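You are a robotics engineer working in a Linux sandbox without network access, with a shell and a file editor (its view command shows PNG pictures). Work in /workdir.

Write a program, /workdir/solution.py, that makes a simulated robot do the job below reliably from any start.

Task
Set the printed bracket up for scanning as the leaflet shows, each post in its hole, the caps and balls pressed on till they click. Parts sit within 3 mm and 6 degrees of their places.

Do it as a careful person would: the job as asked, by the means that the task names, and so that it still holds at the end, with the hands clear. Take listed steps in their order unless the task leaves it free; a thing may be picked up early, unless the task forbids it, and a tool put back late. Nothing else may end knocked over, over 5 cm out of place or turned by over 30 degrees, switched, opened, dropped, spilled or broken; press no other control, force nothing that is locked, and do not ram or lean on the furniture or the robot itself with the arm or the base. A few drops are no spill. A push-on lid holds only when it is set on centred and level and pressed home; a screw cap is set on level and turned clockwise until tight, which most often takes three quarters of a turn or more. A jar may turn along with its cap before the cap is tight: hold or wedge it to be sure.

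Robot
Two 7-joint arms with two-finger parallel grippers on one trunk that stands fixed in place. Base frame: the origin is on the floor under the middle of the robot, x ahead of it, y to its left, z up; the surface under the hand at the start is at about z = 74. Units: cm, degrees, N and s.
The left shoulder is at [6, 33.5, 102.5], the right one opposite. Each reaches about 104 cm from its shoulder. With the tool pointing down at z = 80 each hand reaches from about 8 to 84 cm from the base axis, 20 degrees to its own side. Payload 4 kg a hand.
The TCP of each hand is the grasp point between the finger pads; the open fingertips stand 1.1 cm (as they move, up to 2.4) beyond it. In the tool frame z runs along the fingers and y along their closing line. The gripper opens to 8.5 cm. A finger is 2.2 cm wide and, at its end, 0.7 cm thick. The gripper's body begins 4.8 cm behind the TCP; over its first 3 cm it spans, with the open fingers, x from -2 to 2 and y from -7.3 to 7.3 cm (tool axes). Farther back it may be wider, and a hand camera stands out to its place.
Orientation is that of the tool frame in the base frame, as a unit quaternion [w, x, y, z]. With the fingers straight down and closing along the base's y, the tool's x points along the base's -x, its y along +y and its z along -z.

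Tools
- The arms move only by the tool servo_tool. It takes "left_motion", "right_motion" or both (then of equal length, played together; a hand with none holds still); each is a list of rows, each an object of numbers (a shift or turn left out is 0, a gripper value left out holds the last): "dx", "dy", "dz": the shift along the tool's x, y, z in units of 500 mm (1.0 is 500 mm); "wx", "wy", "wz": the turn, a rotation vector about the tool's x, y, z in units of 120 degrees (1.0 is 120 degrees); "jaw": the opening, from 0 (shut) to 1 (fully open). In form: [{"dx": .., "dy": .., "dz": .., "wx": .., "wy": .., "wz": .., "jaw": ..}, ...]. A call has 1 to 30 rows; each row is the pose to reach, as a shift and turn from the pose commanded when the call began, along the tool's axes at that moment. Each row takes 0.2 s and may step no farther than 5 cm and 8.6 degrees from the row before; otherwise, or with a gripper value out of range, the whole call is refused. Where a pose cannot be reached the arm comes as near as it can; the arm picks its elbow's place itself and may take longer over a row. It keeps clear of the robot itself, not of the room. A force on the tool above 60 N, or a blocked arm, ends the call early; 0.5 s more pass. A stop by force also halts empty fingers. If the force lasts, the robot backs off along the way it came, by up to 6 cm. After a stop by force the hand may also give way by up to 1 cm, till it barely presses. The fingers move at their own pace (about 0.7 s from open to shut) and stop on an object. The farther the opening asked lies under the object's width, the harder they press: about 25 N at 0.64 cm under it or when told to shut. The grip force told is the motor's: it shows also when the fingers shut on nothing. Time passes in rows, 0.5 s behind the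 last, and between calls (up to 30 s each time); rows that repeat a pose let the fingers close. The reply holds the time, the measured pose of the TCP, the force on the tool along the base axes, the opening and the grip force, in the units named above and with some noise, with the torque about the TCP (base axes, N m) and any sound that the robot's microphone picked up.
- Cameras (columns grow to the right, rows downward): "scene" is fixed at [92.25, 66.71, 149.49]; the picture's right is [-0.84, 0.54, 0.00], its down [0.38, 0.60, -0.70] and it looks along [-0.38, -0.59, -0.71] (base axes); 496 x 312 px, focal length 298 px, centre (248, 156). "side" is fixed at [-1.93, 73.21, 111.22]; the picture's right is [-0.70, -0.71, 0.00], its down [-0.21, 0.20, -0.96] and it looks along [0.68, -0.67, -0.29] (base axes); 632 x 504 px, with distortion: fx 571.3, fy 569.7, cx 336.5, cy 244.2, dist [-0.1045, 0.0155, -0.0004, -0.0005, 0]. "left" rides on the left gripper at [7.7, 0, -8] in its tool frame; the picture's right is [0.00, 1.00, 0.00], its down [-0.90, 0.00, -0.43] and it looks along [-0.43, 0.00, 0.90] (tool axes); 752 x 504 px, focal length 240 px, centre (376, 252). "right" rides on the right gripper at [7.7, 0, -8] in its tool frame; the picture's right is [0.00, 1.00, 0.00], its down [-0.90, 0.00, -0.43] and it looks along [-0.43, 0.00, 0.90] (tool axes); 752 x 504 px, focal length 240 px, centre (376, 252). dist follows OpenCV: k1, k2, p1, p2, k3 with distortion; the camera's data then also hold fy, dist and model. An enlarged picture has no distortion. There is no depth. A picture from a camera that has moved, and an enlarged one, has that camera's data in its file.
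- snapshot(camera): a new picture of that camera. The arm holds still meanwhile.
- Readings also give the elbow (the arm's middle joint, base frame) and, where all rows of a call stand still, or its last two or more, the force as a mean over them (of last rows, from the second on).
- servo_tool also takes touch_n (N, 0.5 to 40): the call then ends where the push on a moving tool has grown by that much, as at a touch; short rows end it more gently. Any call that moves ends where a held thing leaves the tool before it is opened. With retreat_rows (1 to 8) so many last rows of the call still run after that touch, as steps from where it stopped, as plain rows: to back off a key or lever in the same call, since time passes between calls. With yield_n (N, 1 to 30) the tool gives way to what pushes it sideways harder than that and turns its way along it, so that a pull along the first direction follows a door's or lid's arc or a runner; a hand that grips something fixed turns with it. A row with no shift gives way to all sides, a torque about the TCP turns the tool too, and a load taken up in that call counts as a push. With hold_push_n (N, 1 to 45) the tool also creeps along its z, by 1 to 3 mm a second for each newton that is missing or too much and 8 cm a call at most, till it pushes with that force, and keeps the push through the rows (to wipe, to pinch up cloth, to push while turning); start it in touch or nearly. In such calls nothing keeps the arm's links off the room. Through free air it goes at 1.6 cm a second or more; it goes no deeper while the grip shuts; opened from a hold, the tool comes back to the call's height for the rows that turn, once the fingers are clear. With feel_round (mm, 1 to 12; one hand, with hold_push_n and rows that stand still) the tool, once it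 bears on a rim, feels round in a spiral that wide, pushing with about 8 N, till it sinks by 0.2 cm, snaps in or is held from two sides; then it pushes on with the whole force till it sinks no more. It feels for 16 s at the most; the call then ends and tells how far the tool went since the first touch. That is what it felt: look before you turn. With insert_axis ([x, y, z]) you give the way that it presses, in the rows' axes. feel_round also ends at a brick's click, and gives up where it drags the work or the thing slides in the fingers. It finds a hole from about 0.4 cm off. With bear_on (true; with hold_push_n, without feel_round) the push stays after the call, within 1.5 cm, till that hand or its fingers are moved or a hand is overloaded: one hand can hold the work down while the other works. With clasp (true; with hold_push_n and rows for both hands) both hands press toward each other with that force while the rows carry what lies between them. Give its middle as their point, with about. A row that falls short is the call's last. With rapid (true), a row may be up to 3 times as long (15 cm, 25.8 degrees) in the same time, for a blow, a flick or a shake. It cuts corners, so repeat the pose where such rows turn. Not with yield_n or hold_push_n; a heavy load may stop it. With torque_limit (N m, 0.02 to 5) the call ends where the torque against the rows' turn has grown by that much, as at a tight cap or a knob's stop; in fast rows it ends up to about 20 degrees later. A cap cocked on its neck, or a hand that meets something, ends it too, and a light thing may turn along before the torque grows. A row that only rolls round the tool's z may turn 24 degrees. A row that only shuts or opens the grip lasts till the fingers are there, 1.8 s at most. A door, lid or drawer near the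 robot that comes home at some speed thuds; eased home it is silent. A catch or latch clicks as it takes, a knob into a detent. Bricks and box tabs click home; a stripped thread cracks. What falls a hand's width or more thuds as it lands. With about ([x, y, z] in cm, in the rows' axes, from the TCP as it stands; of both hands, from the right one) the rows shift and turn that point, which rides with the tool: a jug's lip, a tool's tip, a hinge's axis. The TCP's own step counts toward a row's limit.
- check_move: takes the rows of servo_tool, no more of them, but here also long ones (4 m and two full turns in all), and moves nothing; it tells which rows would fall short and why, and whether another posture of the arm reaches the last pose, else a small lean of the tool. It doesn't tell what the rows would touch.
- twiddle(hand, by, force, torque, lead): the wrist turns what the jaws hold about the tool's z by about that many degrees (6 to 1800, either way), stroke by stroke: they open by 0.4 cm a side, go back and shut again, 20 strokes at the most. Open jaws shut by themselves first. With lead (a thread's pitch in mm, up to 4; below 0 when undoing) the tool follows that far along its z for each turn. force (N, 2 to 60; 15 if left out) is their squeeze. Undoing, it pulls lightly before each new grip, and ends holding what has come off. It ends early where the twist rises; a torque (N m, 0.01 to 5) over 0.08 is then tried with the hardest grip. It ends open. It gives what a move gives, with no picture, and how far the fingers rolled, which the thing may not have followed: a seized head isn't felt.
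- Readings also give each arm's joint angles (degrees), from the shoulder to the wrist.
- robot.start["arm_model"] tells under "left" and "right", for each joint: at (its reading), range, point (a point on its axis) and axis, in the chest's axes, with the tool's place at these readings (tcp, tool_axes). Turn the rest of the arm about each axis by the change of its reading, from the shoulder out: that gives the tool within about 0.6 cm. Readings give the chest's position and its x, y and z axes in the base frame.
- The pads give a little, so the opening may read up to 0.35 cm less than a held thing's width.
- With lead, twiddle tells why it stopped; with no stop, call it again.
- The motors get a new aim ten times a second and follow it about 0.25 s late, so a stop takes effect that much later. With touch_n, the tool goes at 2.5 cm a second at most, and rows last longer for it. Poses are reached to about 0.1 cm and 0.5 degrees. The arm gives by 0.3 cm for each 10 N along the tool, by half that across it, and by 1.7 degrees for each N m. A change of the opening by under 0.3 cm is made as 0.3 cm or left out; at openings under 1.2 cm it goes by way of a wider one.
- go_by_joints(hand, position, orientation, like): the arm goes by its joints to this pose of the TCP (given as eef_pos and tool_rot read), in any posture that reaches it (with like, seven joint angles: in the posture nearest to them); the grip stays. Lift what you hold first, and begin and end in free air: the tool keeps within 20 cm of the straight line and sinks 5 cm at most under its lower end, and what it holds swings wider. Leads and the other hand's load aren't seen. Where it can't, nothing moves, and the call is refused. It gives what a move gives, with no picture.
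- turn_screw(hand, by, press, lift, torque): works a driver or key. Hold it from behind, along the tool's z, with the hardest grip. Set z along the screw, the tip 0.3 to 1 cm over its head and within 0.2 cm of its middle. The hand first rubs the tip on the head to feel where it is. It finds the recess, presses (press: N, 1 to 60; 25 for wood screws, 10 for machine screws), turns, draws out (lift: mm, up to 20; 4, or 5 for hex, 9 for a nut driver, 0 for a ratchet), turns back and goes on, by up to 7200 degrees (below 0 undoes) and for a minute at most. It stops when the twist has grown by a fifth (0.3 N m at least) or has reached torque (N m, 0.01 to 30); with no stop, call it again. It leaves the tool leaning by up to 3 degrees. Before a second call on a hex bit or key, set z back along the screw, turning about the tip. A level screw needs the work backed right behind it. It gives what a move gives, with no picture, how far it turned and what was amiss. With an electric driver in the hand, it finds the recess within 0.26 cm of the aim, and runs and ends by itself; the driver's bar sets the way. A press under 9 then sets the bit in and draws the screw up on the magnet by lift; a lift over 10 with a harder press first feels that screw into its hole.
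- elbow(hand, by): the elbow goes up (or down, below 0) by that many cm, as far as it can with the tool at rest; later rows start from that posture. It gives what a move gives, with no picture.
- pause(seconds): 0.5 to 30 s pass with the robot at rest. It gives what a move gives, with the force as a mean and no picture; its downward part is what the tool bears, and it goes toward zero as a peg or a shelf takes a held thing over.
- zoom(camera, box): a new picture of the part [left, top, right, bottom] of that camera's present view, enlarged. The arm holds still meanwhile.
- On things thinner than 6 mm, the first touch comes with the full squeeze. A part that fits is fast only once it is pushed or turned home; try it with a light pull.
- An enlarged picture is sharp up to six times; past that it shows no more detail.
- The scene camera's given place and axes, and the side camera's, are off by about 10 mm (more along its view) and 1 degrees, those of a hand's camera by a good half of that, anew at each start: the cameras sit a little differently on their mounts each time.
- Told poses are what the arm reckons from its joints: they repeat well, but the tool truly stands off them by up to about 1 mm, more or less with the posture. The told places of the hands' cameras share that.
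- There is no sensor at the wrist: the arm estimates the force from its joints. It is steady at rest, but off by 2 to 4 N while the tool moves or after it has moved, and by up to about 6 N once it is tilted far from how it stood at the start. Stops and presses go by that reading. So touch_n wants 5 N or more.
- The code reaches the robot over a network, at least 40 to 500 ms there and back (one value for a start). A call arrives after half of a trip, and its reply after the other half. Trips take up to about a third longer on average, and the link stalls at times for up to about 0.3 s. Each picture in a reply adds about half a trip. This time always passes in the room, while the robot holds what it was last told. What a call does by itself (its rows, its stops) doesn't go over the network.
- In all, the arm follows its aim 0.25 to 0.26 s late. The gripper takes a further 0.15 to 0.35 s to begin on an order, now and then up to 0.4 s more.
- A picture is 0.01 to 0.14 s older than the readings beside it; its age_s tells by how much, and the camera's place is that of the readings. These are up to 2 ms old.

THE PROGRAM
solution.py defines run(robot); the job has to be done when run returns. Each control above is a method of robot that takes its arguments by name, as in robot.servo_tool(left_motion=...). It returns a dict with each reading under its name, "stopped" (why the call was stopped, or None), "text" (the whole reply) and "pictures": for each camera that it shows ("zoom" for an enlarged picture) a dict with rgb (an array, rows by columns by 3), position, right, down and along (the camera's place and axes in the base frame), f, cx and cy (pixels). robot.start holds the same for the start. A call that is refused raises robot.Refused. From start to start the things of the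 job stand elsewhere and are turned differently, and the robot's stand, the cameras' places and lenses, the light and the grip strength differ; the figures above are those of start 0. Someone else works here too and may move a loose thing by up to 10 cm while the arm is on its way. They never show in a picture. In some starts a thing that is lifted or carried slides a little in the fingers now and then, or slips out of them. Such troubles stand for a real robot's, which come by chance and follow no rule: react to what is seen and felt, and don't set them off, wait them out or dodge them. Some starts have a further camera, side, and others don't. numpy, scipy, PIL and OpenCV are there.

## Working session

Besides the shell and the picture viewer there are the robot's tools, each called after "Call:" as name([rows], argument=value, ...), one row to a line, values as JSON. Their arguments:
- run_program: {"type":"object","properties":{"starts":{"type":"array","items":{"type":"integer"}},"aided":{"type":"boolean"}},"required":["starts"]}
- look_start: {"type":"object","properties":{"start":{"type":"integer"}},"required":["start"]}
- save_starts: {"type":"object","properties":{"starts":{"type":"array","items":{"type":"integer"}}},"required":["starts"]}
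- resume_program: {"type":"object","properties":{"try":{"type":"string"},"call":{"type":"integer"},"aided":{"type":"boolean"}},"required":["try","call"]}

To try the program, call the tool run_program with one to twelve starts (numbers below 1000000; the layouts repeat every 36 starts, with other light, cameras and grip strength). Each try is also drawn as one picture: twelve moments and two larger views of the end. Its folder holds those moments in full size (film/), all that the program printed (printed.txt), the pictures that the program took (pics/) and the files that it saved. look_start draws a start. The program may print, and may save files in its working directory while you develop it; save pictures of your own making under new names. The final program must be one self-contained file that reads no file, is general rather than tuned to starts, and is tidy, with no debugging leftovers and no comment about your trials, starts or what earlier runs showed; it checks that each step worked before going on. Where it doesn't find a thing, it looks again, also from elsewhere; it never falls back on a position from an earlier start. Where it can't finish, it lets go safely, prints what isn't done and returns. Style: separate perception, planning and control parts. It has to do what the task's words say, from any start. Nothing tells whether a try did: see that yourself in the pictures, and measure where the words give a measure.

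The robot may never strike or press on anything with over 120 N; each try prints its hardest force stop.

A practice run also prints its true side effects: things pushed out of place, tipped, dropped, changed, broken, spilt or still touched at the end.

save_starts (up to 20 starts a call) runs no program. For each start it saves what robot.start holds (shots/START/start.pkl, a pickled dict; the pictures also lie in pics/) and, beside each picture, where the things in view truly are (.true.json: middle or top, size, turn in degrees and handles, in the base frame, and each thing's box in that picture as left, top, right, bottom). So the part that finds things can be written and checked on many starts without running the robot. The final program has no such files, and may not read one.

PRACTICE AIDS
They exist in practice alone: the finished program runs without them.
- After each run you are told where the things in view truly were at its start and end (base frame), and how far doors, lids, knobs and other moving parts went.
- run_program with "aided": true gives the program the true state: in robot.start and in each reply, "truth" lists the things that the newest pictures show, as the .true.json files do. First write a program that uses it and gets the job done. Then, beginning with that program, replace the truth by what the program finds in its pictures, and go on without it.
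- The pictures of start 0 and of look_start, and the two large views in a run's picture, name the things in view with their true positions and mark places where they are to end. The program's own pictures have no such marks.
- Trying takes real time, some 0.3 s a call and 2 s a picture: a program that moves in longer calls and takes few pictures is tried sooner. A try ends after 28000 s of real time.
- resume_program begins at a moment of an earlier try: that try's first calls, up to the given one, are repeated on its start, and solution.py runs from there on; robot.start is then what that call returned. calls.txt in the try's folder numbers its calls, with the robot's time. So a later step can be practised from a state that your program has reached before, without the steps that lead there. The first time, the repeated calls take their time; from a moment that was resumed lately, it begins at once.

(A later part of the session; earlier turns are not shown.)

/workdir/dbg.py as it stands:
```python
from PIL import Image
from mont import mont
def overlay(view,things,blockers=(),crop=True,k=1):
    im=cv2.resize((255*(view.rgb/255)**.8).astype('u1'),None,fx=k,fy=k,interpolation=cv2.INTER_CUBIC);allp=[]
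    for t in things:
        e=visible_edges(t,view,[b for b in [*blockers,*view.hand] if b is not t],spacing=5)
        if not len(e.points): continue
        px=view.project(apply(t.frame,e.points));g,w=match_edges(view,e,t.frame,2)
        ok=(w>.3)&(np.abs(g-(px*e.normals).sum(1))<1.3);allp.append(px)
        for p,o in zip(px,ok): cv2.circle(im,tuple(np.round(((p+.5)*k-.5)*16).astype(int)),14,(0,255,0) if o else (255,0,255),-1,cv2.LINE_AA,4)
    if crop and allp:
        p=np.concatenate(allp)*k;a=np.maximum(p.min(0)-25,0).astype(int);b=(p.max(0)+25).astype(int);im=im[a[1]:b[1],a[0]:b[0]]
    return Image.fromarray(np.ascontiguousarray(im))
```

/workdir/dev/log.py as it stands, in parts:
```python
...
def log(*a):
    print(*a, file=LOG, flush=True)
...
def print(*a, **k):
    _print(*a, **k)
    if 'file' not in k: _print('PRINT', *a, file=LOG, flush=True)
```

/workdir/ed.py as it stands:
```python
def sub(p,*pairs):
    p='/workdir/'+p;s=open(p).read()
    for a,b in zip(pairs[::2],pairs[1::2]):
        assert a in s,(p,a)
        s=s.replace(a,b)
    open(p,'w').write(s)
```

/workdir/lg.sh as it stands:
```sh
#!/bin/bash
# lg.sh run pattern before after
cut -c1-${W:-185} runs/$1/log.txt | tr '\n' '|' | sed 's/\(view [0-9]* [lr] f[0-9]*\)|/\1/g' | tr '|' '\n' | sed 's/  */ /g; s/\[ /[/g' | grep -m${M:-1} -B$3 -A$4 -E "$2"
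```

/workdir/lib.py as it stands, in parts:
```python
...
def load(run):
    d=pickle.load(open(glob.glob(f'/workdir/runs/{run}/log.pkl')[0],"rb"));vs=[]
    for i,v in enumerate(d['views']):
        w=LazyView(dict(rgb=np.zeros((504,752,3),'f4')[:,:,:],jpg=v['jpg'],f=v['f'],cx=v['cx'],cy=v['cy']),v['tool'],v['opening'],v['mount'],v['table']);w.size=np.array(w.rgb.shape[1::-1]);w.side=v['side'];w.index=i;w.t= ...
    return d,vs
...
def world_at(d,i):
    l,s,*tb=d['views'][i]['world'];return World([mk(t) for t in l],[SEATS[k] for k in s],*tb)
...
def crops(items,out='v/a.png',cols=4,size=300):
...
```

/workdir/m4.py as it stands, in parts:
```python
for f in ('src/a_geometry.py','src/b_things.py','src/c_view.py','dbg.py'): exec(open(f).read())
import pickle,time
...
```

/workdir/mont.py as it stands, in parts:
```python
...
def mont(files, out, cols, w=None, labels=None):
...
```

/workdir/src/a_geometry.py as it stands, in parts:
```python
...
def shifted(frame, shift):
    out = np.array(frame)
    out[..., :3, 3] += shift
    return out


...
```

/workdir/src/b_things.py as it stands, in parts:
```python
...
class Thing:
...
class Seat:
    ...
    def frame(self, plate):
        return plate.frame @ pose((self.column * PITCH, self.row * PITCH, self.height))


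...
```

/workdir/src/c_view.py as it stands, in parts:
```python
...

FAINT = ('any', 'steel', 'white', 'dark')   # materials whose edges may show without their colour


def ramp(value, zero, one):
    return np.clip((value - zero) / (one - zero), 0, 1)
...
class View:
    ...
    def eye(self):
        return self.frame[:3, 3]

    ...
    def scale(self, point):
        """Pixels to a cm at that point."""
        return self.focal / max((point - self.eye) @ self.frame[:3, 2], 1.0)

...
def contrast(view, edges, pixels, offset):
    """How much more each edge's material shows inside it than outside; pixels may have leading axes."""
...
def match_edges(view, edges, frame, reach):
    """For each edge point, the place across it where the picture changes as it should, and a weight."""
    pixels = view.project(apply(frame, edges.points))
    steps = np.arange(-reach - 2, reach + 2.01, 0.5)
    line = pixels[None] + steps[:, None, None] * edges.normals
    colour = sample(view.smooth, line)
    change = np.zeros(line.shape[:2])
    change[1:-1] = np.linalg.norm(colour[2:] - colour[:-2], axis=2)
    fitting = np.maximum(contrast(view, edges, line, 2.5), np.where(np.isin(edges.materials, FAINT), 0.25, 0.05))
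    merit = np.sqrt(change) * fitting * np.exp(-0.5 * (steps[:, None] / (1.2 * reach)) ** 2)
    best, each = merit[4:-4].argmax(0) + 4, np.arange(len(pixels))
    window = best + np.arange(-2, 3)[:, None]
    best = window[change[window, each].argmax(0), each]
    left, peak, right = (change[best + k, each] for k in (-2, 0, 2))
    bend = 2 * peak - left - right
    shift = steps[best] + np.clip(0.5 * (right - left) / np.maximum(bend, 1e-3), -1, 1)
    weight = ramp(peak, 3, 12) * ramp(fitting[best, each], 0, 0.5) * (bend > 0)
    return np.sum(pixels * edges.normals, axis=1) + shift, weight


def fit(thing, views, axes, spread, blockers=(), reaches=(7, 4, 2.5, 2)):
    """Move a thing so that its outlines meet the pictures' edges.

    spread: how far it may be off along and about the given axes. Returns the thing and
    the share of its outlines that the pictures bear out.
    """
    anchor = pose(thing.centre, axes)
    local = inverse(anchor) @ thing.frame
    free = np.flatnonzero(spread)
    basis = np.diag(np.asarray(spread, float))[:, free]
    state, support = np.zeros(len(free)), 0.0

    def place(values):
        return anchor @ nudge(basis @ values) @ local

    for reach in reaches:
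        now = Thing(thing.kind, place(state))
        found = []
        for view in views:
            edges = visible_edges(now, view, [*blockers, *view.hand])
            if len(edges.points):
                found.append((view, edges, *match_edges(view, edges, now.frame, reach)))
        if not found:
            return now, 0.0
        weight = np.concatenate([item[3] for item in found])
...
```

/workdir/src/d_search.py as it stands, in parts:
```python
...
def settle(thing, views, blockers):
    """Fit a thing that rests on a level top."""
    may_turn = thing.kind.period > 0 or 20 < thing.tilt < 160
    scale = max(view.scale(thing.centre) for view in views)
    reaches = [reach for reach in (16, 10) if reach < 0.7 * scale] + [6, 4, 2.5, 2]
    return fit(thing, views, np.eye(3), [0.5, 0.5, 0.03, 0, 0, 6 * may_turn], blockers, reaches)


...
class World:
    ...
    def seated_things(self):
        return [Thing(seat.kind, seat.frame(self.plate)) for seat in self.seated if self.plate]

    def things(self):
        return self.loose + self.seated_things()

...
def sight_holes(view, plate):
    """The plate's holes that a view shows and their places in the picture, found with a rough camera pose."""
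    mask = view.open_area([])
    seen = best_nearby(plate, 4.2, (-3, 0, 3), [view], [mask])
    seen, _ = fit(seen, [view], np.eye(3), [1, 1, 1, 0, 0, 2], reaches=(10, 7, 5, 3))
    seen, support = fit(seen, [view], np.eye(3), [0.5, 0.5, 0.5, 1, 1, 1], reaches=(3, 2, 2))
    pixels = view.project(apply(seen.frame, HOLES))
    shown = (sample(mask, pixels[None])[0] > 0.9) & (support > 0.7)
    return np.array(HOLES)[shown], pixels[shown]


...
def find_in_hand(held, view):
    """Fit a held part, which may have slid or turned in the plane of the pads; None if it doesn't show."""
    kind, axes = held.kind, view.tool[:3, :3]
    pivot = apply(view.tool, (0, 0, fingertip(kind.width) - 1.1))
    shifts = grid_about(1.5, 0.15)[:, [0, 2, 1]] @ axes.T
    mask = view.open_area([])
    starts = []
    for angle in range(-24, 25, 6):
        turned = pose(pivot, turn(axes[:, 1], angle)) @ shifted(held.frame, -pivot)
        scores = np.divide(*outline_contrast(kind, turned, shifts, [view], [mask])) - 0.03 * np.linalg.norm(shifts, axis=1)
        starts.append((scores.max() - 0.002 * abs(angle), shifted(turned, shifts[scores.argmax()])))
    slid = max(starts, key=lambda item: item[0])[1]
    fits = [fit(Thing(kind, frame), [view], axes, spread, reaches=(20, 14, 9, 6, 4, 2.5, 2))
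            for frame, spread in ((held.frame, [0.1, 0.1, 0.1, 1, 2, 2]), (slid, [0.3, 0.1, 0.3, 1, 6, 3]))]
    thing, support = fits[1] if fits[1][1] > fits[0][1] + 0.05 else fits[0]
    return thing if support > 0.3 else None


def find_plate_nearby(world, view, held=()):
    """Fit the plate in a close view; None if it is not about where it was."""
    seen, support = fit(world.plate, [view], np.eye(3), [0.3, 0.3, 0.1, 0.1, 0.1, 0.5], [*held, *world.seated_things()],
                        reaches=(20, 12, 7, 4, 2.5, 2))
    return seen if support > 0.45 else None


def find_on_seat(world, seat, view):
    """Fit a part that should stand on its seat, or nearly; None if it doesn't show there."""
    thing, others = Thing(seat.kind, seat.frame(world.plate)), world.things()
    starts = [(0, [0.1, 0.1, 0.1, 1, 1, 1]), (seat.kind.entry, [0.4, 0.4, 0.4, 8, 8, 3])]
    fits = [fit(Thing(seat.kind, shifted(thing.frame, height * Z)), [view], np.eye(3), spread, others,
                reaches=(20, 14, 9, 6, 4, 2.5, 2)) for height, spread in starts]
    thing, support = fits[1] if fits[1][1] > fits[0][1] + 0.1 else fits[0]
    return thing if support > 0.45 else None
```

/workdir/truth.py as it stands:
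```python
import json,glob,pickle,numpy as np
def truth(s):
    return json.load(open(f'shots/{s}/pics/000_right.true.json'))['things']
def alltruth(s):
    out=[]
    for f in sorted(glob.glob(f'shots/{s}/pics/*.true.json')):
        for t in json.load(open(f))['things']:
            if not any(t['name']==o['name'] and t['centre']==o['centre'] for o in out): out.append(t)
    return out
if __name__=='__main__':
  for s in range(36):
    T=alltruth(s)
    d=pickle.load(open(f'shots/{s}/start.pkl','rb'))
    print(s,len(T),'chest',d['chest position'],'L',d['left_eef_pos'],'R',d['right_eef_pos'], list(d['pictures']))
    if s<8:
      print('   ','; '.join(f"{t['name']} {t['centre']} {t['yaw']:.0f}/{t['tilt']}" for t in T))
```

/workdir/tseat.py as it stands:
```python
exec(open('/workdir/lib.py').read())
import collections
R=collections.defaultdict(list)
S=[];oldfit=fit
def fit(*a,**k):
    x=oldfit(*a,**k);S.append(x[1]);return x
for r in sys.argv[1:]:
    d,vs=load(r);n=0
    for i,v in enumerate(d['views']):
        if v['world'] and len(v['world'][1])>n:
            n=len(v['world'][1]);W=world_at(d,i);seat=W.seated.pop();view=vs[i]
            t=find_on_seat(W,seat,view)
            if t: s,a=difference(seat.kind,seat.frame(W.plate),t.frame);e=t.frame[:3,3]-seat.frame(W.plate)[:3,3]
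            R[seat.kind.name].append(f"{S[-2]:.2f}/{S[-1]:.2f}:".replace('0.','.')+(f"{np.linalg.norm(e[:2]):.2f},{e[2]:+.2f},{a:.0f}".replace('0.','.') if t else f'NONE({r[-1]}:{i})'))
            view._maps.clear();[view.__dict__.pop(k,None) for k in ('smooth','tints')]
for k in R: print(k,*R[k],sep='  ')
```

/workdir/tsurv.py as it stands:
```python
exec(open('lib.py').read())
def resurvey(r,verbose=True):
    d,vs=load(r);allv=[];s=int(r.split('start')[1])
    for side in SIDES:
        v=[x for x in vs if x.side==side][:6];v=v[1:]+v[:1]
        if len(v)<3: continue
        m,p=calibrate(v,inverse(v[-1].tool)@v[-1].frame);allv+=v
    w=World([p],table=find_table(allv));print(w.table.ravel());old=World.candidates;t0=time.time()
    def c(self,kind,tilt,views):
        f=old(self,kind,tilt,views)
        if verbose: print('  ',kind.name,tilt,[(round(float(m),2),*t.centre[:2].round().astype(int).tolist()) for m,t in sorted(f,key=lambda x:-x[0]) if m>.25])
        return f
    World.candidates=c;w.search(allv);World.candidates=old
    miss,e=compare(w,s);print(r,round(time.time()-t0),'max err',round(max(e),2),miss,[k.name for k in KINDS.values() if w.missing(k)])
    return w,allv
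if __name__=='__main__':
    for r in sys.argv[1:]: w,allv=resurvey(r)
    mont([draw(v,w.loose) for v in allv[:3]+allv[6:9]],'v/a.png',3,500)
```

```bash
cd /workdir && cat > /tmp/x.py <<'E'
exec(open('/workdir/lib.py').read())
ims=[];lab=[]
for r,ks in (('011_start0',(4,12)),('011_start4',(4,5)),('011_start2',(4,12)),('011_start3',(12,)),('011_start5',(14,15))):
    d,vs=load(r);n=0
    for i,v in enumerate(d['views']):
        if v['world'] and len(v['world'][1])>n:
            n=len(v['world'][1])
            if n in ks:
                W=world_at(d,i);seat=W.seated.pop();t=find_on_seat(W,seat,vs[i]) or Thing(seat.kind,seat.frame(W.plate))
                im=overlay(vs[i],[t],W.things());im.thumbnail((400,400));ims.append(im);lab.append(f'{r[-1]}:{i}')
mont(ims,'v/a.png',5,labels=lab)
E
python /tmp/x.py
```

```text
(no output)
```

View /workdir/v/a.png

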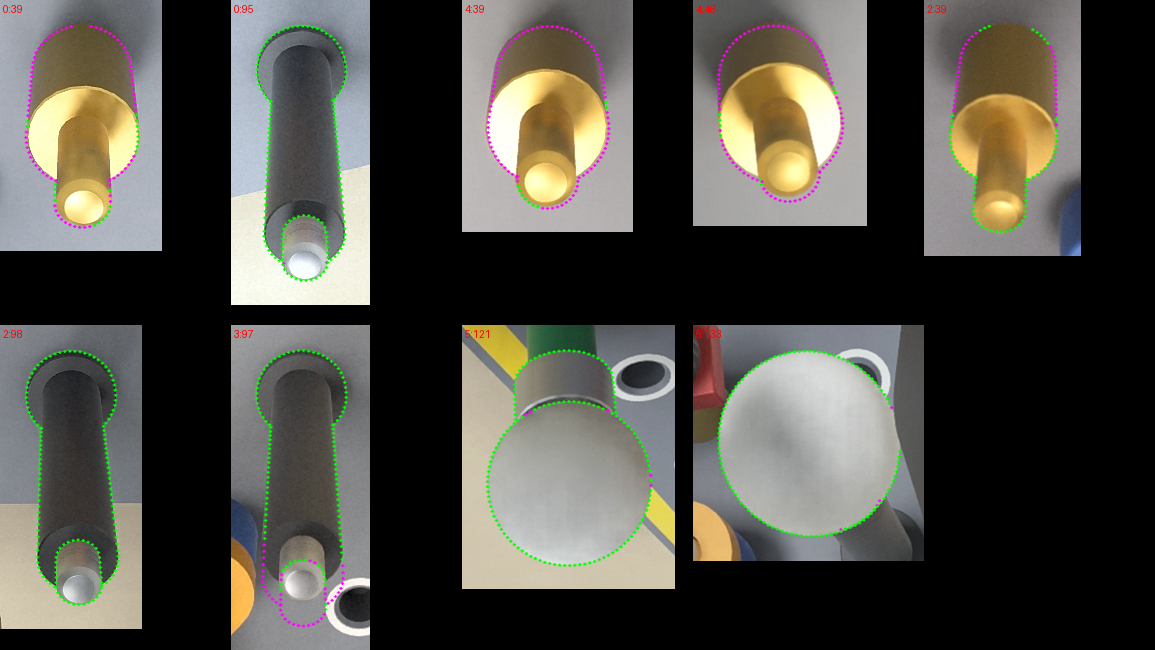

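```bash
cd /workdir && python - <<'E'
from ed import sub
sub('src/c_view.py',
'''FAINT = ('any', 'steel', 'white', 'dark')   # materials whose edges may show without their colour


''','',
"np.maximum(contrast(view, edges, line, 2.5), np.where(np.isin(edges.materials, FAINT), 0.25, 0.05))","np.maximum(contrast(view, edges, line, 2.5), 0.25)",
"def fit(thing, views, axes, spread, blockers=(), reaches=(7, 4, 2.5, 2)):","def fit(thing, views, axes, spread, first_reach, blockers=()):",
'''    spread: how far it may be off along and about the given axes. Returns the thing and
    the share of its outlines that the pictures bear out.''','''    spread: how far it may be off along and about the given axes; first_reach: how many pixels
    off an edge may be. Returns the thing and the share of its outlines that the pictures bear out.''',
"    for reach in reaches:\n","    for reach in np.geomspace(first_reach, 2, int(2.3 * np.log(first_reach)) + 1):\n")
sub('src/d_search.py',
'''    reaches = [reach for reach in (16, 10) if reach < 0.7 * scale] + [6, 4, 2.5, 2]
    return fit(thing, views, np.eye(3), [0.5, 0.5, 0.03, 0, 0, 6 * may_turn], blockers, reaches)''',
'''    return fit(thing, views, np.eye(3), [0.5, 0.5, 0.03, 0, 0, 6 * may_turn], np.clip(0.45 * scale, 6, 16), blockers)''',
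"[1, 1, 1, 0, 0, 2], reaches=(10, 7, 5, 3))","[1, 1, 1, 0, 0, 2], 10)",
"[0.5, 0.5, 0.5, 1, 1, 1], reaches=(3, 2, 2))","[0.5, 0.5, 0.5, 1, 1, 1], 3)",
"axes, spread, reaches=(20, 14, 9, 6, 4, 2.5, 2))\n            for frame","axes, spread, 20)\n            for frame",
'''[0.3, 0.3, 0.1, 0.1, 0.1, 0.5], [*held, *world.seated_things()],
                        reaches=(20, 12, 7, 4, 2.5, 2))''','''[0.3, 0.3, 0.1, 0.1, 0.1, 0.5], 20,
                        [*held, *world.seated_things()])''',
'''    thing, others = Thing(seat.kind, seat.frame(world.plate)), world.things()
    starts = [(0, [0.1, 0.1, 0.1, 1, 1, 1]), (seat.kind.entry, [0.4, 0.4, 0.4, 8, 8, 3])]
    fits = [fit(Thing(seat.kind, shifted(thing.frame, height * Z)), [view], np.eye(3), spread, others,
                reaches=(20, 14, 9, 6, 4, 2.5, 2)) for height, spread in starts]
''','''    starts = [(0, [0.1, 0.1, 0.1, 1, 1, 1], 9), (seat.kind.entry, [0.4, 0.4, 0.4, 8, 8, 3], 20)]
    fits = [fit(Thing(seat.kind, shifted(seat.frame(world.plate), height * Z)), [view], np.eye(3), spread, reach,
                world.things()) for height, spread, reach in starts]
''')
E
(python tseat.py 011_start{0,1,2,3,4,5} > /tmp/a.txt; python tsurv.py 011_start{0,1,2} | grep -v "^ "  >> /tmp/a.txt) & python tref.py 011_start{0,1,2,3,4,5}; wait; cat /tmp/a.txt
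```

```text
ball hand .74 .83 .94 .93 .77 .81 .48 .65 .82 .79 .79 .69
ball wide .41 .56 .67 .36G(t0:125) .69 .56 .53 .51 .75 .68 .60 .61 .62 .59 .60 .66 .60 .69 .53 .52 .49 .53 .64 .48 .65 .71 .71 .67 .60 .00G(t5:134) .72 .71 .71
ball zoom .59 .44G(t0:117) .78 .46 .62 .43G(t0:130) .63 .45 .80 .78 .83 .68 .42G(t2:118) .74 .70 .42G(t2:124) .73 .70 .42G(t2:130) .72 .70 .42G(t2:136) .84 .47 .23G(t3:117) .47 .25G(t3:121) .46 .25G(t3:125) .47 .30G(t3:129) .80 .57 .75 .54 .82 .75 .79 .76 .41G(t5:126) .67 .45 .85 .42G(t5:138) .88 .42G(t5:142) .86 .43G(t5:146)
bracket hand .93 .92 .93 .92 .94 .92 .95 .92 .91 .90 .93 .93
bracket wide .93 .85 .93 .90 .88 .90
bracket zoom .93 .92 .94 .94 .92 .92 .92 .93 .87 .89 .94 .93
cap hand .84 .88 .92 .90 .86 .81 .83 .89 .81 .78 .86 .88
cap wide .82 .82 .80 .72 .76 .75 .85 .77 .82 .83 .83 .84
cap zoom .80 .75 .83 .74 .62 .77 .68 .62 .63 .64 .69 .72 .64 .83 .61 .61 .75 .77 .91 .86 .74 .83 .76 .85
clamp post hand .91 .73 .93 .77 .92 .74 .91 .70 .90 .68 .86 .70 .90 .72 .82 .70 .87 .71 .83 .67 .94 .75 .95 .75
clamp post wide .85 .86 .86 .88 .86 .84 .86 .74 .79 .76 .85 .82
clamp post zoom .88 .92 .89 .92 .90 .84 .91 .91 .82 .85 .84 .93 .91 .91 .77 .86 .83 .91 .82 .90 .90 .92 .89 .92
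hole plate wide .82 .84 .76 .87 .89 .86 .81 .89 .91 .82 .74 .79 .86 .76 .82 .81 .83 .87 .85 .93 .91 .91 .83 .80 .88 .91 .85 .82 .82 .83 .83 .82 .81 .79 .83 .79 .80 .84 .86 .81 .74 .78 .80 .63 .85 .81 .84 .83 .89 .82 .84 .84 .82 .79 .85 .87 .87 .78 .83 .81 .83 .84 .82 .80 .82 .82 .84 .81 .74 .80 .83 .72 .71 .73 .75 .79 .79 .87 .82 .91 .82 .83 .83 .79 .83 .76 .86 .88 .76 .82 .66 .83
long stem hand .84 .83 .76 .74 .85 .85 .65 .65 .67 .67 .59 .61 .59 .55 .61 .61 .73 .80 .84 .85
long stem wide .61 .70 .43 .44 .45 .46 .45 .41G(t2:87) .49 .67 .15G(t2:99) .53 .39 .55 .68 .63 .72 .67 .69
long stem zoom .38G(t0:88) .62 .76 .44G(t0:97) .43G(t0:101) .42G(t0:105) .43 .71 .42G(t2:88) .41G(t2:91) .42 .77 .36 .57 .40G(t3:90) .39 .74 .64 .77 .65 .63 .77 .81 .72 .78 .76 .77
rest post hand .85 .83 .83 .83 .87 .74 .86 .71 .84 .80 .77 .69 .81 .73 .82 .72 .76 .76 .67 .66 .76 .68 .75 .76 .83 .83 .78 .71 .68 .65 .79 .74 .78 .75 .89 .32G(t5:31) .81 .75
rest post wide .74 .78 .83 .75 .76 .79 .70 .74 .73 .77 .76 .79 .78 .82 .75 .77 .76 .78 .78
rest post zoom .87 .85 .87 .87 .90 .73 .85 .84 .88 .86 .86 .89 .77 .87 .84 .88 .73 .82 .84 .86 .86 .87 .93 .87 .85 .81 .92 .85 .85 .87 .86 .82 .88 .87 .86 .86 .85 .81
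short stem hand .82 .75 .71 .68 .74 .71 .68 .65 .65 .76 .39
short stem wide .76 .72 .77 .63 .62
short stem zoom .84 .61 .81 .75 .80 .73 .81 .68 .80 .75
strap hand .91 .91 .92 .92 .90 .91 .89 .73 .91 .92 .82 .83
strap wide .94 .94 .94 .91 .93 .90
strap zoom .91 .90 .88 .89 .92 .90 .90 .87 .91 .91 .89 .86
target drum hand .94 .87 .87 .84 .91 .86 .88 .86 .88 .85 .90 .87 .86 .79 .90 .79 .89 .80
target drum wide .84 .86 .86 .84 .83 .86
target drum zoom .88 .90 .88 .89 .87 .85 .89 .92 .83 .78 .89 .81
rest post  .96/.96:.06,+.07,0  .94/.31:.05,+.00,0  .95/.14:.07,+.01,0  .95/.95:.01,+.06,0  .96/.96:.08,+.00,0  .93/.28:.05,+.03,0  .88/.25:.05,-.03,0  .87/.28:.06,-.01,0  .95/.95:.05,+.01,0  .94/.94:.02,-.04,0  .93/.93:.06,-.05,0  .96/.96:.05,+.01,0  .95/.73:.03,+.01,0  .96/.79:.04,-.00,0  .90/.31:.05,+.01,0  .93/.94:.02,-.00,0  .93/.93:.04,+.02,0  .94/.94:.02,+.05,0
clamp post  .86/.36:.06,+.01,0  .92/.23:.07,-.00,0  .86/.62:.05,+.01,0  .69/.29:.04,+.02,0  .84/.33:.06,+.01,0  .84/.26:.02,-.05,0  .79/.77:.02,+.00,0  .71/.41:.02,-.00,0  .64/.56:.06,-.02,0  .61/.49:.08,-.02,0  .69/.18:.09,+.02,0  .87/.23:.03,-.01,0
bracket  .94/.94:.03,+.03,0  .95/.95:.06,+.05,0  .88/.88:.11,+.12,0  .97/.97:.08,+.04,0  .87/.87:.05,+.03,0  .97/.97:.03,+.02,0
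strap  .94/.82:.08,-.05,0  .94/.83:.05,-.04,0  .92/.89:.04,-.02,0  .94/.35:.05,-.02,0  .96/.96:.07,-.01,0  .84/.32:.09,-.02,0
cap  .82/.26:.04,-.00,0  .89/.25:.04,-.04,0  .91/.87:.02,-.04,0  .88/.86:.01,-.05,0  .92/.30:.07,-.05,0  .87/.24:.07,-.05,0  .65/.25:.07,-.01,0  .92/.89:.01,-.08,1  .88/.37:.02,-.06,0  .75/.17:.09,-.02,0  .75/.21:.08,-.03,0  .87/.23:.02,-.03,0
target drum  .95/.18:.05,-.02,0  .93/.16:.02,+.00,0  .91/.19:.02,+.03,0  .86/.83:.05,+.03,0  .83/.13:.13,-.02,0
short stem  .93/.47:.05,-.02,0  .91/.58:.07,+.01,0  .87/.25:.02,+.01,0  .93/.89:.03,+.03,0  .85/.35:.06,+.02,0
long stem  .96/.67:.05,-.03,0  .59/.23:.27,+.05,3  .95/.66:.05,-.02,0  .74/.53:.03,-.04,0  .15/.31:NONE(3:97)  .95/.72:.02,-.04,0  .90/.52:.05,-.02,0  .96/.63:.04,-.03,0  .93/.62:.08,-.02,0  .94/.66:.02,-.01,0
ball  .96/.96:.03,-.01,0  .93/.12:.05,+.00,0  .92/.06:.03,-.00,0  .94/.95:.02,+.03,0
[ 21. -68. 104.  69.]
011_start0 10 max err 0.11 [] []
[ 26.  -73.5 109.   63.5]
011_start1 10 max err 0.1 [] []
[ 21.  -58.5 104.   78.5]
011_start2 10 max err 0.2 [] []
```

```bash
cd /workdir && cat > /tmp/x.py <<'E'
exec(open('/workdir/lib.py').read())
ims=[];lab=[]
for r,ks in (('011_start0',(13,)),('011_start3',(12,)),('011_start2',(13,))):
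    d,vs=load(r);n=0
    for i,v in enumerate(d['views']):
        if v['world'] and len(v['world'][1])>n:
            n=len(v['world'][1])
            if n in ks:
                W=world_at(d,i);seat=W.seated.pop();t0=Thing(seat.kind,seat.frame(W.plate))
                for t in (t0,find_on_seat(W,seat,vs[i]) or t0):
                    im=overlay(vs[i],[t],W.things());im.thumbnail((500,500));ims.append(im);lab.append(f'{r[-1]}:{i}')
                print(r,i,vs[i].scale(t0.centre))
mont(ims,'v/a.png',6,labels=lab)
E
python /tmp/x.py; ./lg.sh 011_start3 "view 97" 12 1
```

```text
011_start0 114 58.14723467757996
011_start3 97 52.96790732046267
011_start2 107 54.48678265510072
 t469 r n4 at[57.58 -43.54 81.31] e[0. -0.01 -0.01] r0.0 w1.28 g36.0 F[0.3, -0.4, 0.6]
 t471 r n4 at[57.62 -43.51 84.34] e[0.04 0.03 0.03] r0.2 w1.28 g35.6 F[0.1, -0.1, -1.3]
 t475 r n19 at[57.98 -1.7 84.61] e[-0.09 -0.06 -0.07] r0.1 w1.28 g36.3 F[-0.1, -2.0, -0.9]
 view 94 r f240 refind hole plate [53.28 -8.83 75.92] [-0.19 -0.43 0.01] rot[-0. 0. -0.12] merit0.56/0.57
 view 95 r f519 in hand long stem [-0.03 0.03 0.04] rot[0.08 -0.09 0.02] sup0.58/0.62
 plate [0.18 0.42 0.05] rot[-0.05 0.05 0.12] sup0.81
 t478 r n3 at[58.06 -1.61 83.07] e[0.03 0.01 0.01] r0.2 w1.28 g36.0 F[0.0, -2.3, 1.1]
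 t481 r n15 {'touch_n': 14} at[58.1 -1.61 81.51] e[0.07 0.01 1.44] r0.2 w1.28 g36.2 F[0.3, -0.2, 0.7] stopped in row 14 : TOUCH
 view 96 r f519 in hand long stem [-0.44 0.02 0.45] rot[0.15 3.36 -0.16] sup0.54/0.67
 plate [0.21 0.44 0.03] rot[-0.03 0.01 0.31] sup0.74
 t483 r n4 at[58.11 -1.61 81.52] e[0.01 0. 0.01] r0.2 w2.16 g0.0 F[0.5, -0.1, 0.4]
 t485 r n6 at[58.06 -1.64 88.52] e[-0.05 -0.03 0. ] r0.2 w2.16 g0.0 F[-0.5, -1.1, -0.7]
 view 97 r f981SEAT 12 long stem real 756
 t490 r n22 at[37.77 -51.89 101.97] e[-0.23 0.11 -0.03] r0.1 w2.16 g0.1 F[0.2, -0.5, 1.1]
```

View /workdir/v/a.png

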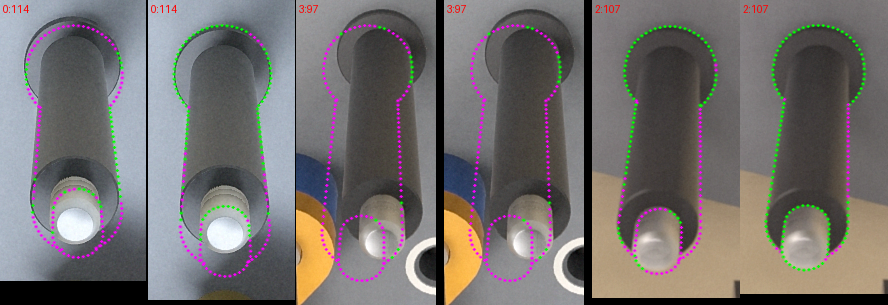

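```bash
cd /workdir && grep -h "in hand .* stem" runs/011_start*/log.txt | sed 's/  */ /g' | cut -c1-100; cat > /tmp/x.py <<'E'
exec(open('/workdir/lib.py').read())
crops([('011_start3',i,'long stem') for i in (95,96)]+[('011_start3',e[1],'long stem') for e in load('011_start3')[0]['events'] if e[0]=='hand' and e[2][0]=='long stem'][2:]+[('011_start4',e[1]) for e in load('011_start4')[0]['events'] if e[0]=='hand' and 'stem' in e[2][0]][:4],size=450,cols=8)
E
python /tmp/x.py
```

```text
 in hand short stem [-0.08 0. 0.1 ] rot[ 0.23 0.76 -0.08] sup0.71/0.77
 in hand short stem [ 0. 0. -0.01] rot[0.11 0.53 0.02] sup0.74/0.49
 in hand long stem [-0.03 0.01 0.01] rot[ 0.09 0.17 -0. ] sup0.83/0.83
 in hand long stem [-0. -0. 0.01] rot[0. 0. 0.01] sup0.83/0.49
 in hand long stem [-0.03 0. 0.02] rot[-0.04 0.17 -0.11] sup0.74/0.48
 in hand long stem [-0.2 0.01 0.22] rot[ 0.15 1.16 -0.01] sup0.67/0.77
 in hand short stem [-0.02 0.01 0. ] rot[0.27 0.15 0.1 ] sup0.70/0.73
 in hand short stem [-0.01 0. 0.01] rot[-0.03 0.26 -0.05] sup0.66/0.70
 in hand long stem [-0.07 0.01 0.09] rot[-0.12 0.69 0.03] sup0.79/0.86
 in hand long stem [ 0.01 0. -0.02] rot[ 0.3 -0.05 0.02] sup0.78/0.63
 in hand long stem [ 0.03 -0.02 0.05] rot[-0.19 -0.68 -0.04] sup0.65/0.63
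 in hand long stem [-0.01 -0.01 0.01] rot[ 0.06 -0.05 0.04] sup0.66/0.53
 in hand short stem [-0.3 0.05 0.39] rot[0.17 3.01 0.19] sup0.52/0.73
 in hand short stem [-0.01 0. 0.02] rot[ 0.2 -0.03 0.04] sup0.69/0.60
 in hand short stem [-0. -0. 0.01] rot[0.27 0.16 0.01] sup0.64/0.50
 in hand long stem [-0.03 0.03 0.04] rot[ 0.08 -0.09 0.02] sup0.58/0.62
 in hand long stem [-0.44 0.02 0.45] rot[ 0.15 3.36 -0.16] sup0.54/0.67
 in hand long stem [-0.05 0.03 0.04] rot[ 0.25 -0.26 -0.06] sup0.60/0.41
 in hand long stem [-0.01 -0. 0.01] rot[ 0.01 0.04 -0.01] sup0.61/0.45
 in hand short stem [-0.03 -0.11 -0.01] rot[-0.09 0.54 -0.12] sup0.49/0.33
 in hand short stem [-0.01 0. 0. ] rot[-0.1 -0.04 -0.09] sup0.49/0.19
 in hand long stem [ 0.03 -0.11 0.02] rot[-0.2 -0.21 -0.08] sup0.56/0.35
 in hand long stem [ 0.01 -0. -0. ] rot[ 0.03 -0.32 0.03] sup0.55/0.55
 in hand long stem [-0.01 0.07 0. ] rot[0.27 0.2 0.03] sup0.61/0.60
 in hand long stem [ 0.01 -0. -0.01] rot[-0.11 -0.08 0.04] sup0.61/0.57
 in hand short stem [-0.07 0.01 0.09] rot[-0.24 0.55 0.08] sup0.66/0.72
 in hand short stem [ 0. 0. -0.] rot[0.12 0.28 0. ] sup0.31/0.17
 in hand long stem [-0.02 0.01 0.02] rot[ 0.25 0.02 -0.05] sup0.74/0.71
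 in hand long stem [-0.01 -0. 0.01] rot[-0.13 0.15 -0.1 ] sup0.81/0.54
 in hand long stem [-0.03 0.01 0.02] rot[ 0.05 0.09 -0.05] sup0.84/0.78
 in hand long stem [0.01 0. 0. ] rot[ 0.01 -0.18 -0.03] sup0.85/0.84
```

View /workdir/v/a.png

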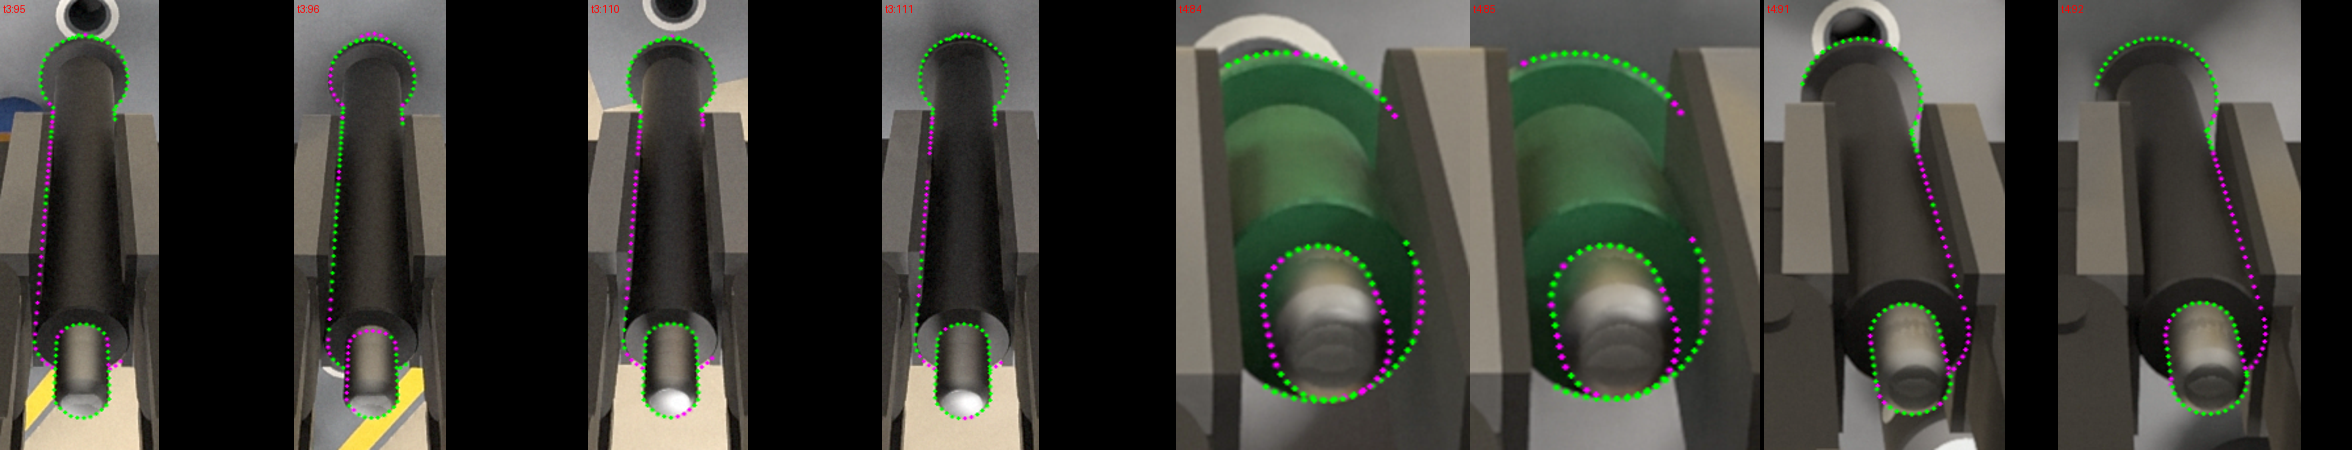

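```bash
cd /workdir && ./lg.sh 011_start2 "in hand short stem" 8 10; grep -h "in hand" runs/01[01]_start*/log.txt | sed 's/  */ /g; s/\[ /[/g' | awk '{s=$0; gsub(/.*hand [a-z ]*\[/,"",s); split(s,a," "); if (a[1]*a[1]+a[3]*a[3]>0.03) print}' | cut -c1-100
```

```text
 view 81 r f1442 refind short stem [72.62 -4.19 76.9 ] [0.01 0.01 -0.01] rot[0. 0. 0.] merit0.78/0.78
 t438 r n2 at[72.52 -4.42 84.02] e[0.01 -0.04 0.05] r0.4 w3.17 g0.1 F[-0.3, 0.1, -0.2]
 t441 r n4 {'touch_n': 8.0} at[72.56 -4.37 78.43] e[0.05 0.01 -0.04] r0.2 w3.11 g0.1 F[-0.4, 0.5, 1.6]
 view 82 r f1018 refind short stem [72.62 -4.18 76.9 ] [-0.03 -0.02 -0.01] rot[0. 0. 0.] merit0.70/0.70
 t443 r n4 at[72.57 -4.35 78.48] e[0.01 0.02 0.05] r0.6 w1.28 g29.5 F[-1.4, -0.2, 1.2]
 t445 r n4 at[72.53 -4.4 81.42] e[-0.04 -0.05 -0.06] r0.6 w1.28 g29.8 F[-0.5, 1.0, -1.2]
 t450 r n21 at[34.54 13.31 82.38] e[0.02 -0.04 -0.11] r0.3 w1.28 g30.0 F[-0.8, -2.6, 0.5]
 view 83 r f240 refind hole plate [40.91 9.57 76. ] [0.02 -0.02 0. ] rot[0. 0. -0.15] merit0.69/0.69
 view 84 r f746 in hand short stem [-0.02 0.01 0. ] rot[0.27 0.15 0.1 ] sup0.70/0.73
 plate [0.01 0.01 0.02] rot[0. -0.01 -0. ] sup0.91
 t452 r n3 at[34.53 13.35 80.77] e[0. 0. -0.04] r0.3 w1.28 g29.7 F[-0.2, -0.1, 1.8]
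 t455 r n15 {'touch_n': 14} at[34.49 13.41 79.28] e[-0.04 0.06 1.51] r0.3 w1.28 g29.9 F[1.9, -0.5, 1.1] stopped in row 13 : TOUCH
 view 85 r f767 in hand short stem [-0.01 0. 0.01] rot[-0.03 0.26 -0.05] sup0.66/0.70
 plate [-0.03 0.04 0.02] rot[-0.02 0.02 0.06] sup0.89
 t458 r n4 at[34.49 13.41 79.28] e[0. 0. 0.] r0.0 w2.16 g0.0 F[1.9, -0.1, 0.5]
 t459 r n6 at[34.5 13.36 86.29] e[0.01 -0.05 0.01] r0.0 w2.16 g0.1 F[-0.1, 0.6, -1.6]
 view 86 r f1292SEAT 11 long stem real 715
 way right cost0.0 tilt0 at[56.48 -15.94 81.31] open3.1 
 t464 r n16 at[56.51 -15.98 88.17] e[0.03 -0.04 -0.14] r0.1 w3.04 g0.1 F[-1.7, 1.7, 0.9]
 in hand cap [-0.07 -0. -0.2 ] rot[0.02 -0.42 0.11] sup0.85/0.74
 in hand cap [-0.15 0.01 -0.13] rot[0.12 -0.42 0.12] sup0.74/0.71
 in hand short stem [-0.31 0.06 0.41] rot[0.19 3.83 0.11] sup0.55/0.76
 in hand rest post [-0.42 0.01 0.72] rot[-0.29 -0.32 -0.24] sup0.35/0.60
 in hand clamp post [-0.16 0.05 0.11] rot[-0.82 -0.24 -0.07] sup0.52/0.57
 in hand cap [-0.14 0.01 -0.22] rot[0.02 -0.02 0.06] sup0.48/0.48
 in hand cap [-0.1 0.02 -0.27] rot[-0.14 2.26 -0.27] sup0.73/0.73
 in hand cap [-0.06 0.03 -0.32] rot[-0.01 0.85 -0.01] sup0.25/0.37
 in hand clamp post [-0.21 -0.05 0.16] rot[0.69 -0.21 -0.78] sup0.55/0.62
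 in hand cap [-0.1 0.01 -0.33] rot[-0. -1.06 -0.02] sup0.59/0.59
 in hand cap [-0.2 -0.01 -0.21] rot[0.05 -0.5 -0.08] sup0.59/0.58
 in hand long stem [-0.2 0.01 0.22] rot[0.15 1.16 -0.01] sup0.67/0.77
 in hand ball [1.05 -0.02 -0.93] rot[-0.02 -4.76 -0.13] sup0.33/0.93
 in hand clamp post [-0.2 -0.05 0.17] rot[0.55 -0.66 -0.65] sup0.60/0.67
 in hand short stem [-0.3 0.05 0.39] rot[0.17 3.01 0.19] sup0.52/0.73
 in hand long stem [-0.44 0.02 0.45] rot[0.15 3.36 -0.16] sup0.54/0.67
 in hand ball [0.28 -0. -0.17] rot[0.02 0.07 -0.02] sup0.46/0.22
 in hand ball [0.11 -0. -0.32] rot[0.02 -0.25 -0.21] sup0.64/0.34
 in hand ball [0.13 -0. -0.18] rot[-0.02 -0.1 -0.07] sup0.83/0.33
```

```bash
cd /workdir && grep -n "in hand rest post \[-0.42" runs/*/log.txt | cut -c1-60; ./lg.sh 010_start1 "in hand rest post \[-0.42" 6 8;  ./lg.sh 011_start5 "left the tool" 6 32; grep -n "in hand short stem \[-0.3" runs/*/log.txt | cut -c1-60;
```

```text
runs/010_start1/log.txt:89:  in hand rest post [-0.42  0.01 
 t154 r n4 {'touch_n': 8.0} at[63.94 -11.93 79.86] e[0.01 -0.11 -0.07] r0.3 w4.0 g0.1 F[-0.2, -1.8, -0.6]
 view 25 r f1048 refind rest post [63.93 -11.82 78.09] [0.06 0.12 -0. ] rot[0. 0. 0.] merit0.44/0.44
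 t157 r n4 at[63.96 -11.91 79.91] e[0.02 0.02 0.05] r0.5 w2.2 g37.8 F[-0.9, -0.2, 0.2]
 t158 r n4 at[63.93 -11.85 82.89] e[-0.03 0.06 -0.02] r0.1 w2.2 g37.8 F[0.7, -1.8, -0.4]
 t160 r n5 at[63.86 -11.96 81.94] e[-0.01 -0.08 0.03] r0.1 w2.2 g38.2 F[0.6, -2.2, -0.5]
 view 26 r f240 refind hole plate [65.58 -7.31 75.99] [0.02 -0.01 0.02] rot[0. -0. -0.09] merit0.62/0.62
 view 27 r f717 in hand rest post [-0.42 0.01 0.72] rot[-0.29 -0.32 -0.24] sup0.35/0.60
 plate [-0.01 -0.01 -0.01] rot[0.01 0.04 0.04] sup0.96
 t163 r n6 at[64.18 -11.53 82.7 ] e[-0. 0.08 0.05] r0.3 w2.2 g37.4 F[1.2, -2.4, 0.5]
 view 28 r f240 refind hole plate [65.6 -7.31 76. ] [0. -0.01 0. ] rot[-0. 0. -0.02] merit0.62/0.62
 view 29 r f772 in hand rest post [0.01 0.01 -0.01] rot[0.08 1.26 -0.01] sup0.64/0.54
 plate [-0.01 0. 0.01] rot[-0.02 0.02 0.01] sup0.97
 t166 r n3 at[64.23 -11.62 80.83] e[0.02 -0.04 -0.11] r0.1 w2.2 g37.9 F[-0.5, -1.0, 1.6]
 t169 r n16 {'touch_n': 16} at[64.24 -11.54 80.52] e[0.03 0.04 1.98] r0.1 w2.2 g38.3 F[1.3, -1.8, 1.1] stopped in row 13 : TOUCH
 t176 r n3 {'hold_push_n': 14, 'feel_round': 3} at[64.08 -11.82 79.67] e[-0.16 -0.28 -0.85] r0.9 w2.2 g37.7 F[-1.7, 0.2, 1.8] the right tool went since the first touch: [-0.18, -0.
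 t170 l n4 at[39.95 19.1 78.11] e[0.02 -0.01 0.04] r0.5 w2.16 g21.7 F[0.3, 1.4, 0.3]
 t171 l n4 at[39.97 19.12 81.09] e[0.02 0.02 -0.02] r0.0 w2.16 g21.8 F[0.6, 0.5, -1.1]
 t174 l n11 at[52.76 7.64 82.06] e[-0.12 -0.02 -0.05] r0.1 w2.16 g21.9 F[-0.1, 0.3, 0.7]
 view 29 l f240 refind hole plate [52.34 1.56 75.96] [0.03 0.03 -0.01] rot[0. -0. 0.13] merit0.59/0.59
 view 30 l f619 in hand rest post [-0.01 -0.01 0. ] rot[0.32 -0.28 -0.28] sup0.86/0.90
 plate [-0.01 -0.01 0.01] rot[0.02 0.04 -0.01] sup0.98
 t176 l n3 at[52.96 7.65 80.4 ] e[0.07 -0.04 -0.01] r0.2 w0.79 g21.9 F[1.0, 0.4, 1.4] stopped in row 3 : the held thing left the tool
 t178 l n15 {'touch_n': 14} at[52.94 7.63 80.37] e[0.05 -0.06 2.97] r0.1 w0.79 g21.8 F[0.5, 1.1, 0.8] stopped in row 6 : TOUCH
 t195 l n3 {'hold_push_n': 14, 'feel_round': 3} at[53.23 7.53 80.35] e[0.29 -0.1 -0.02] r1.1 w0.79 g22.1 F[0.0, -2.2, 5.2] the left tool went since the first touch: [0.3, -0.12, -
 view 31 l f678 in hand rest post None sup0.10/0.28
PRINT rest post: the rest post does not show in the fingers
 t198 l n5 at[53.23 7.83 86.99] e[0. 0.3 -0.36] r0.7 w0.79 g21.7 F[0.4, 2.0, -0.5]
 view 32 l f240SEAT 2 rest post real 304
 t200 l n5 at[52.92 7.69 82.05] e[0.02 -0.01 -0.05] r0.4 w0.79 g22.0 F[-0.4, 1.7, 0.8]
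PRINT rest post: the rest post is not in the fingers
 t201 l n4 at[52.93 7.69 82.07] e[0.01 0. 0.02] r0.0 w1.49 g0.1 F[-0.4, 1.8, 1.2]
 t203 l n5 at[52.98 7.72 89.09] e[0.05 0.03 0.02] r0.0 w1.49 g0.2 F[0.6, 0.8, -0.3]
 view 33 l f240 found rest post[52.7 7.9 76.8]/0 missing []
SEAT 2 rest post real 312
 way left cost0.0 tilt0 at[52.73 7.93 78.69] open4.0 
 t206 l n5 at[52.72 7.92 85.65] e[-0.01 -0.01 -0.04] r0.2 w4.01 g0.1 F[1.3, 2.2, 0.0]
 view 34 l f240 refind rest post [52.73 7.93 76.85] [-0.02 -0.06 -0. ] rot[0. 0. 0.] merit0.78/0.78
 view 35 l f1442 refind rest post [52.71 7.87 76.85] [0.01 -0. 0.01] rot[0. 0. 0.] merit0.85/0.85
 t208 l n2 at[52.69 7.82 84.26] e[-0.03 -0.05 0.06] r0.2 w4.01 g0.0 F[-1.1, 1.7, 0.9]
 t211 l n4 {'touch_n': 8.0} at[52.74 7.88 78.68] e[0.02 0.01 -0.02] r0.1 w4.01 g0.1 F[0.7, 1.9, 1.4]
 view 36 l f951 refind rest post [52.72 7.87 76.86] [0.03 -0.04 0.01] rot[0. 0. 0.] merit0.81/0.81
 t213 l n4 at[52.76 7.87 78.72] e[0.02 -0.01 0.04] r0.2 w2.16 g21.5 F[0.8, 2.0, 1.4]
 t215 l n4 at[52.78 7.88 81.7 ] e[0.02 0.01 -0.02] r0.0 w2.16 g21.8 F[0.0, 1.9, 0.2]
 t216 l n4 at[52.73 7.88 81.87] e[0.01 -0.01 -0.03] r0.2 w2.16 g22.1 F[-0.4, 2.0, -0.3]
 view 37 l f240 refind hole plate [52.37 1.58 75.95] [0.02 -0.01 -0.01] rot[0. 0. -0.07] merit0.52/0.52
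 view 38 l f663 in hand rest post [-0. -0. -0.] rot[0.07 -0.03 -0.08] sup0.80/0.81
 plate [-0.01 -0. 0.02] rot[0.01 0.01 0.02] sup0.97
 t218 l n3 at[52.68 7.89 80.16] e[-0.06 0.01 -0.06] r0.5 w2.16 g22.1 F[1.3, 1.6, -0.7]
 t222 l n15 {'touch_n': 14} at[52.77 7.85 78.72] e[0.03 -0.03 1.56] r0.2 w2.16 g22.1 F[0.1, 1.6, 0.8] stopped in row 13 : TOUCH
 view 39 l f718 in hand rest post [0.01 -0. -0.01] rot[0.07 0.17 -0.07] sup0.74/0.33
 plate [-0.01 -0.02 0.03] rot[0.01 0.01 -0.03] sup0.93
 t224 l n4 at[52.77 7.85 78.72] e[0. 0. 0.] r0.0 w3.07 g0.0 F[0.3, 1.4, 0.0]
 t226 l n6 at[52.77 7.87 85.74] e[0. 0.02 0.02] r0.0 w3.07 g0.0 F[0.3, -0.1, -1.1]
 view 40 l f1182SEAT 3 clamp post real 342
runs/010_start0/log.txt:323:  in hand short stem [-0.31  0.0
runs/011_start3/log.txt:315:  in hand short stem [-0.3   0.0
```

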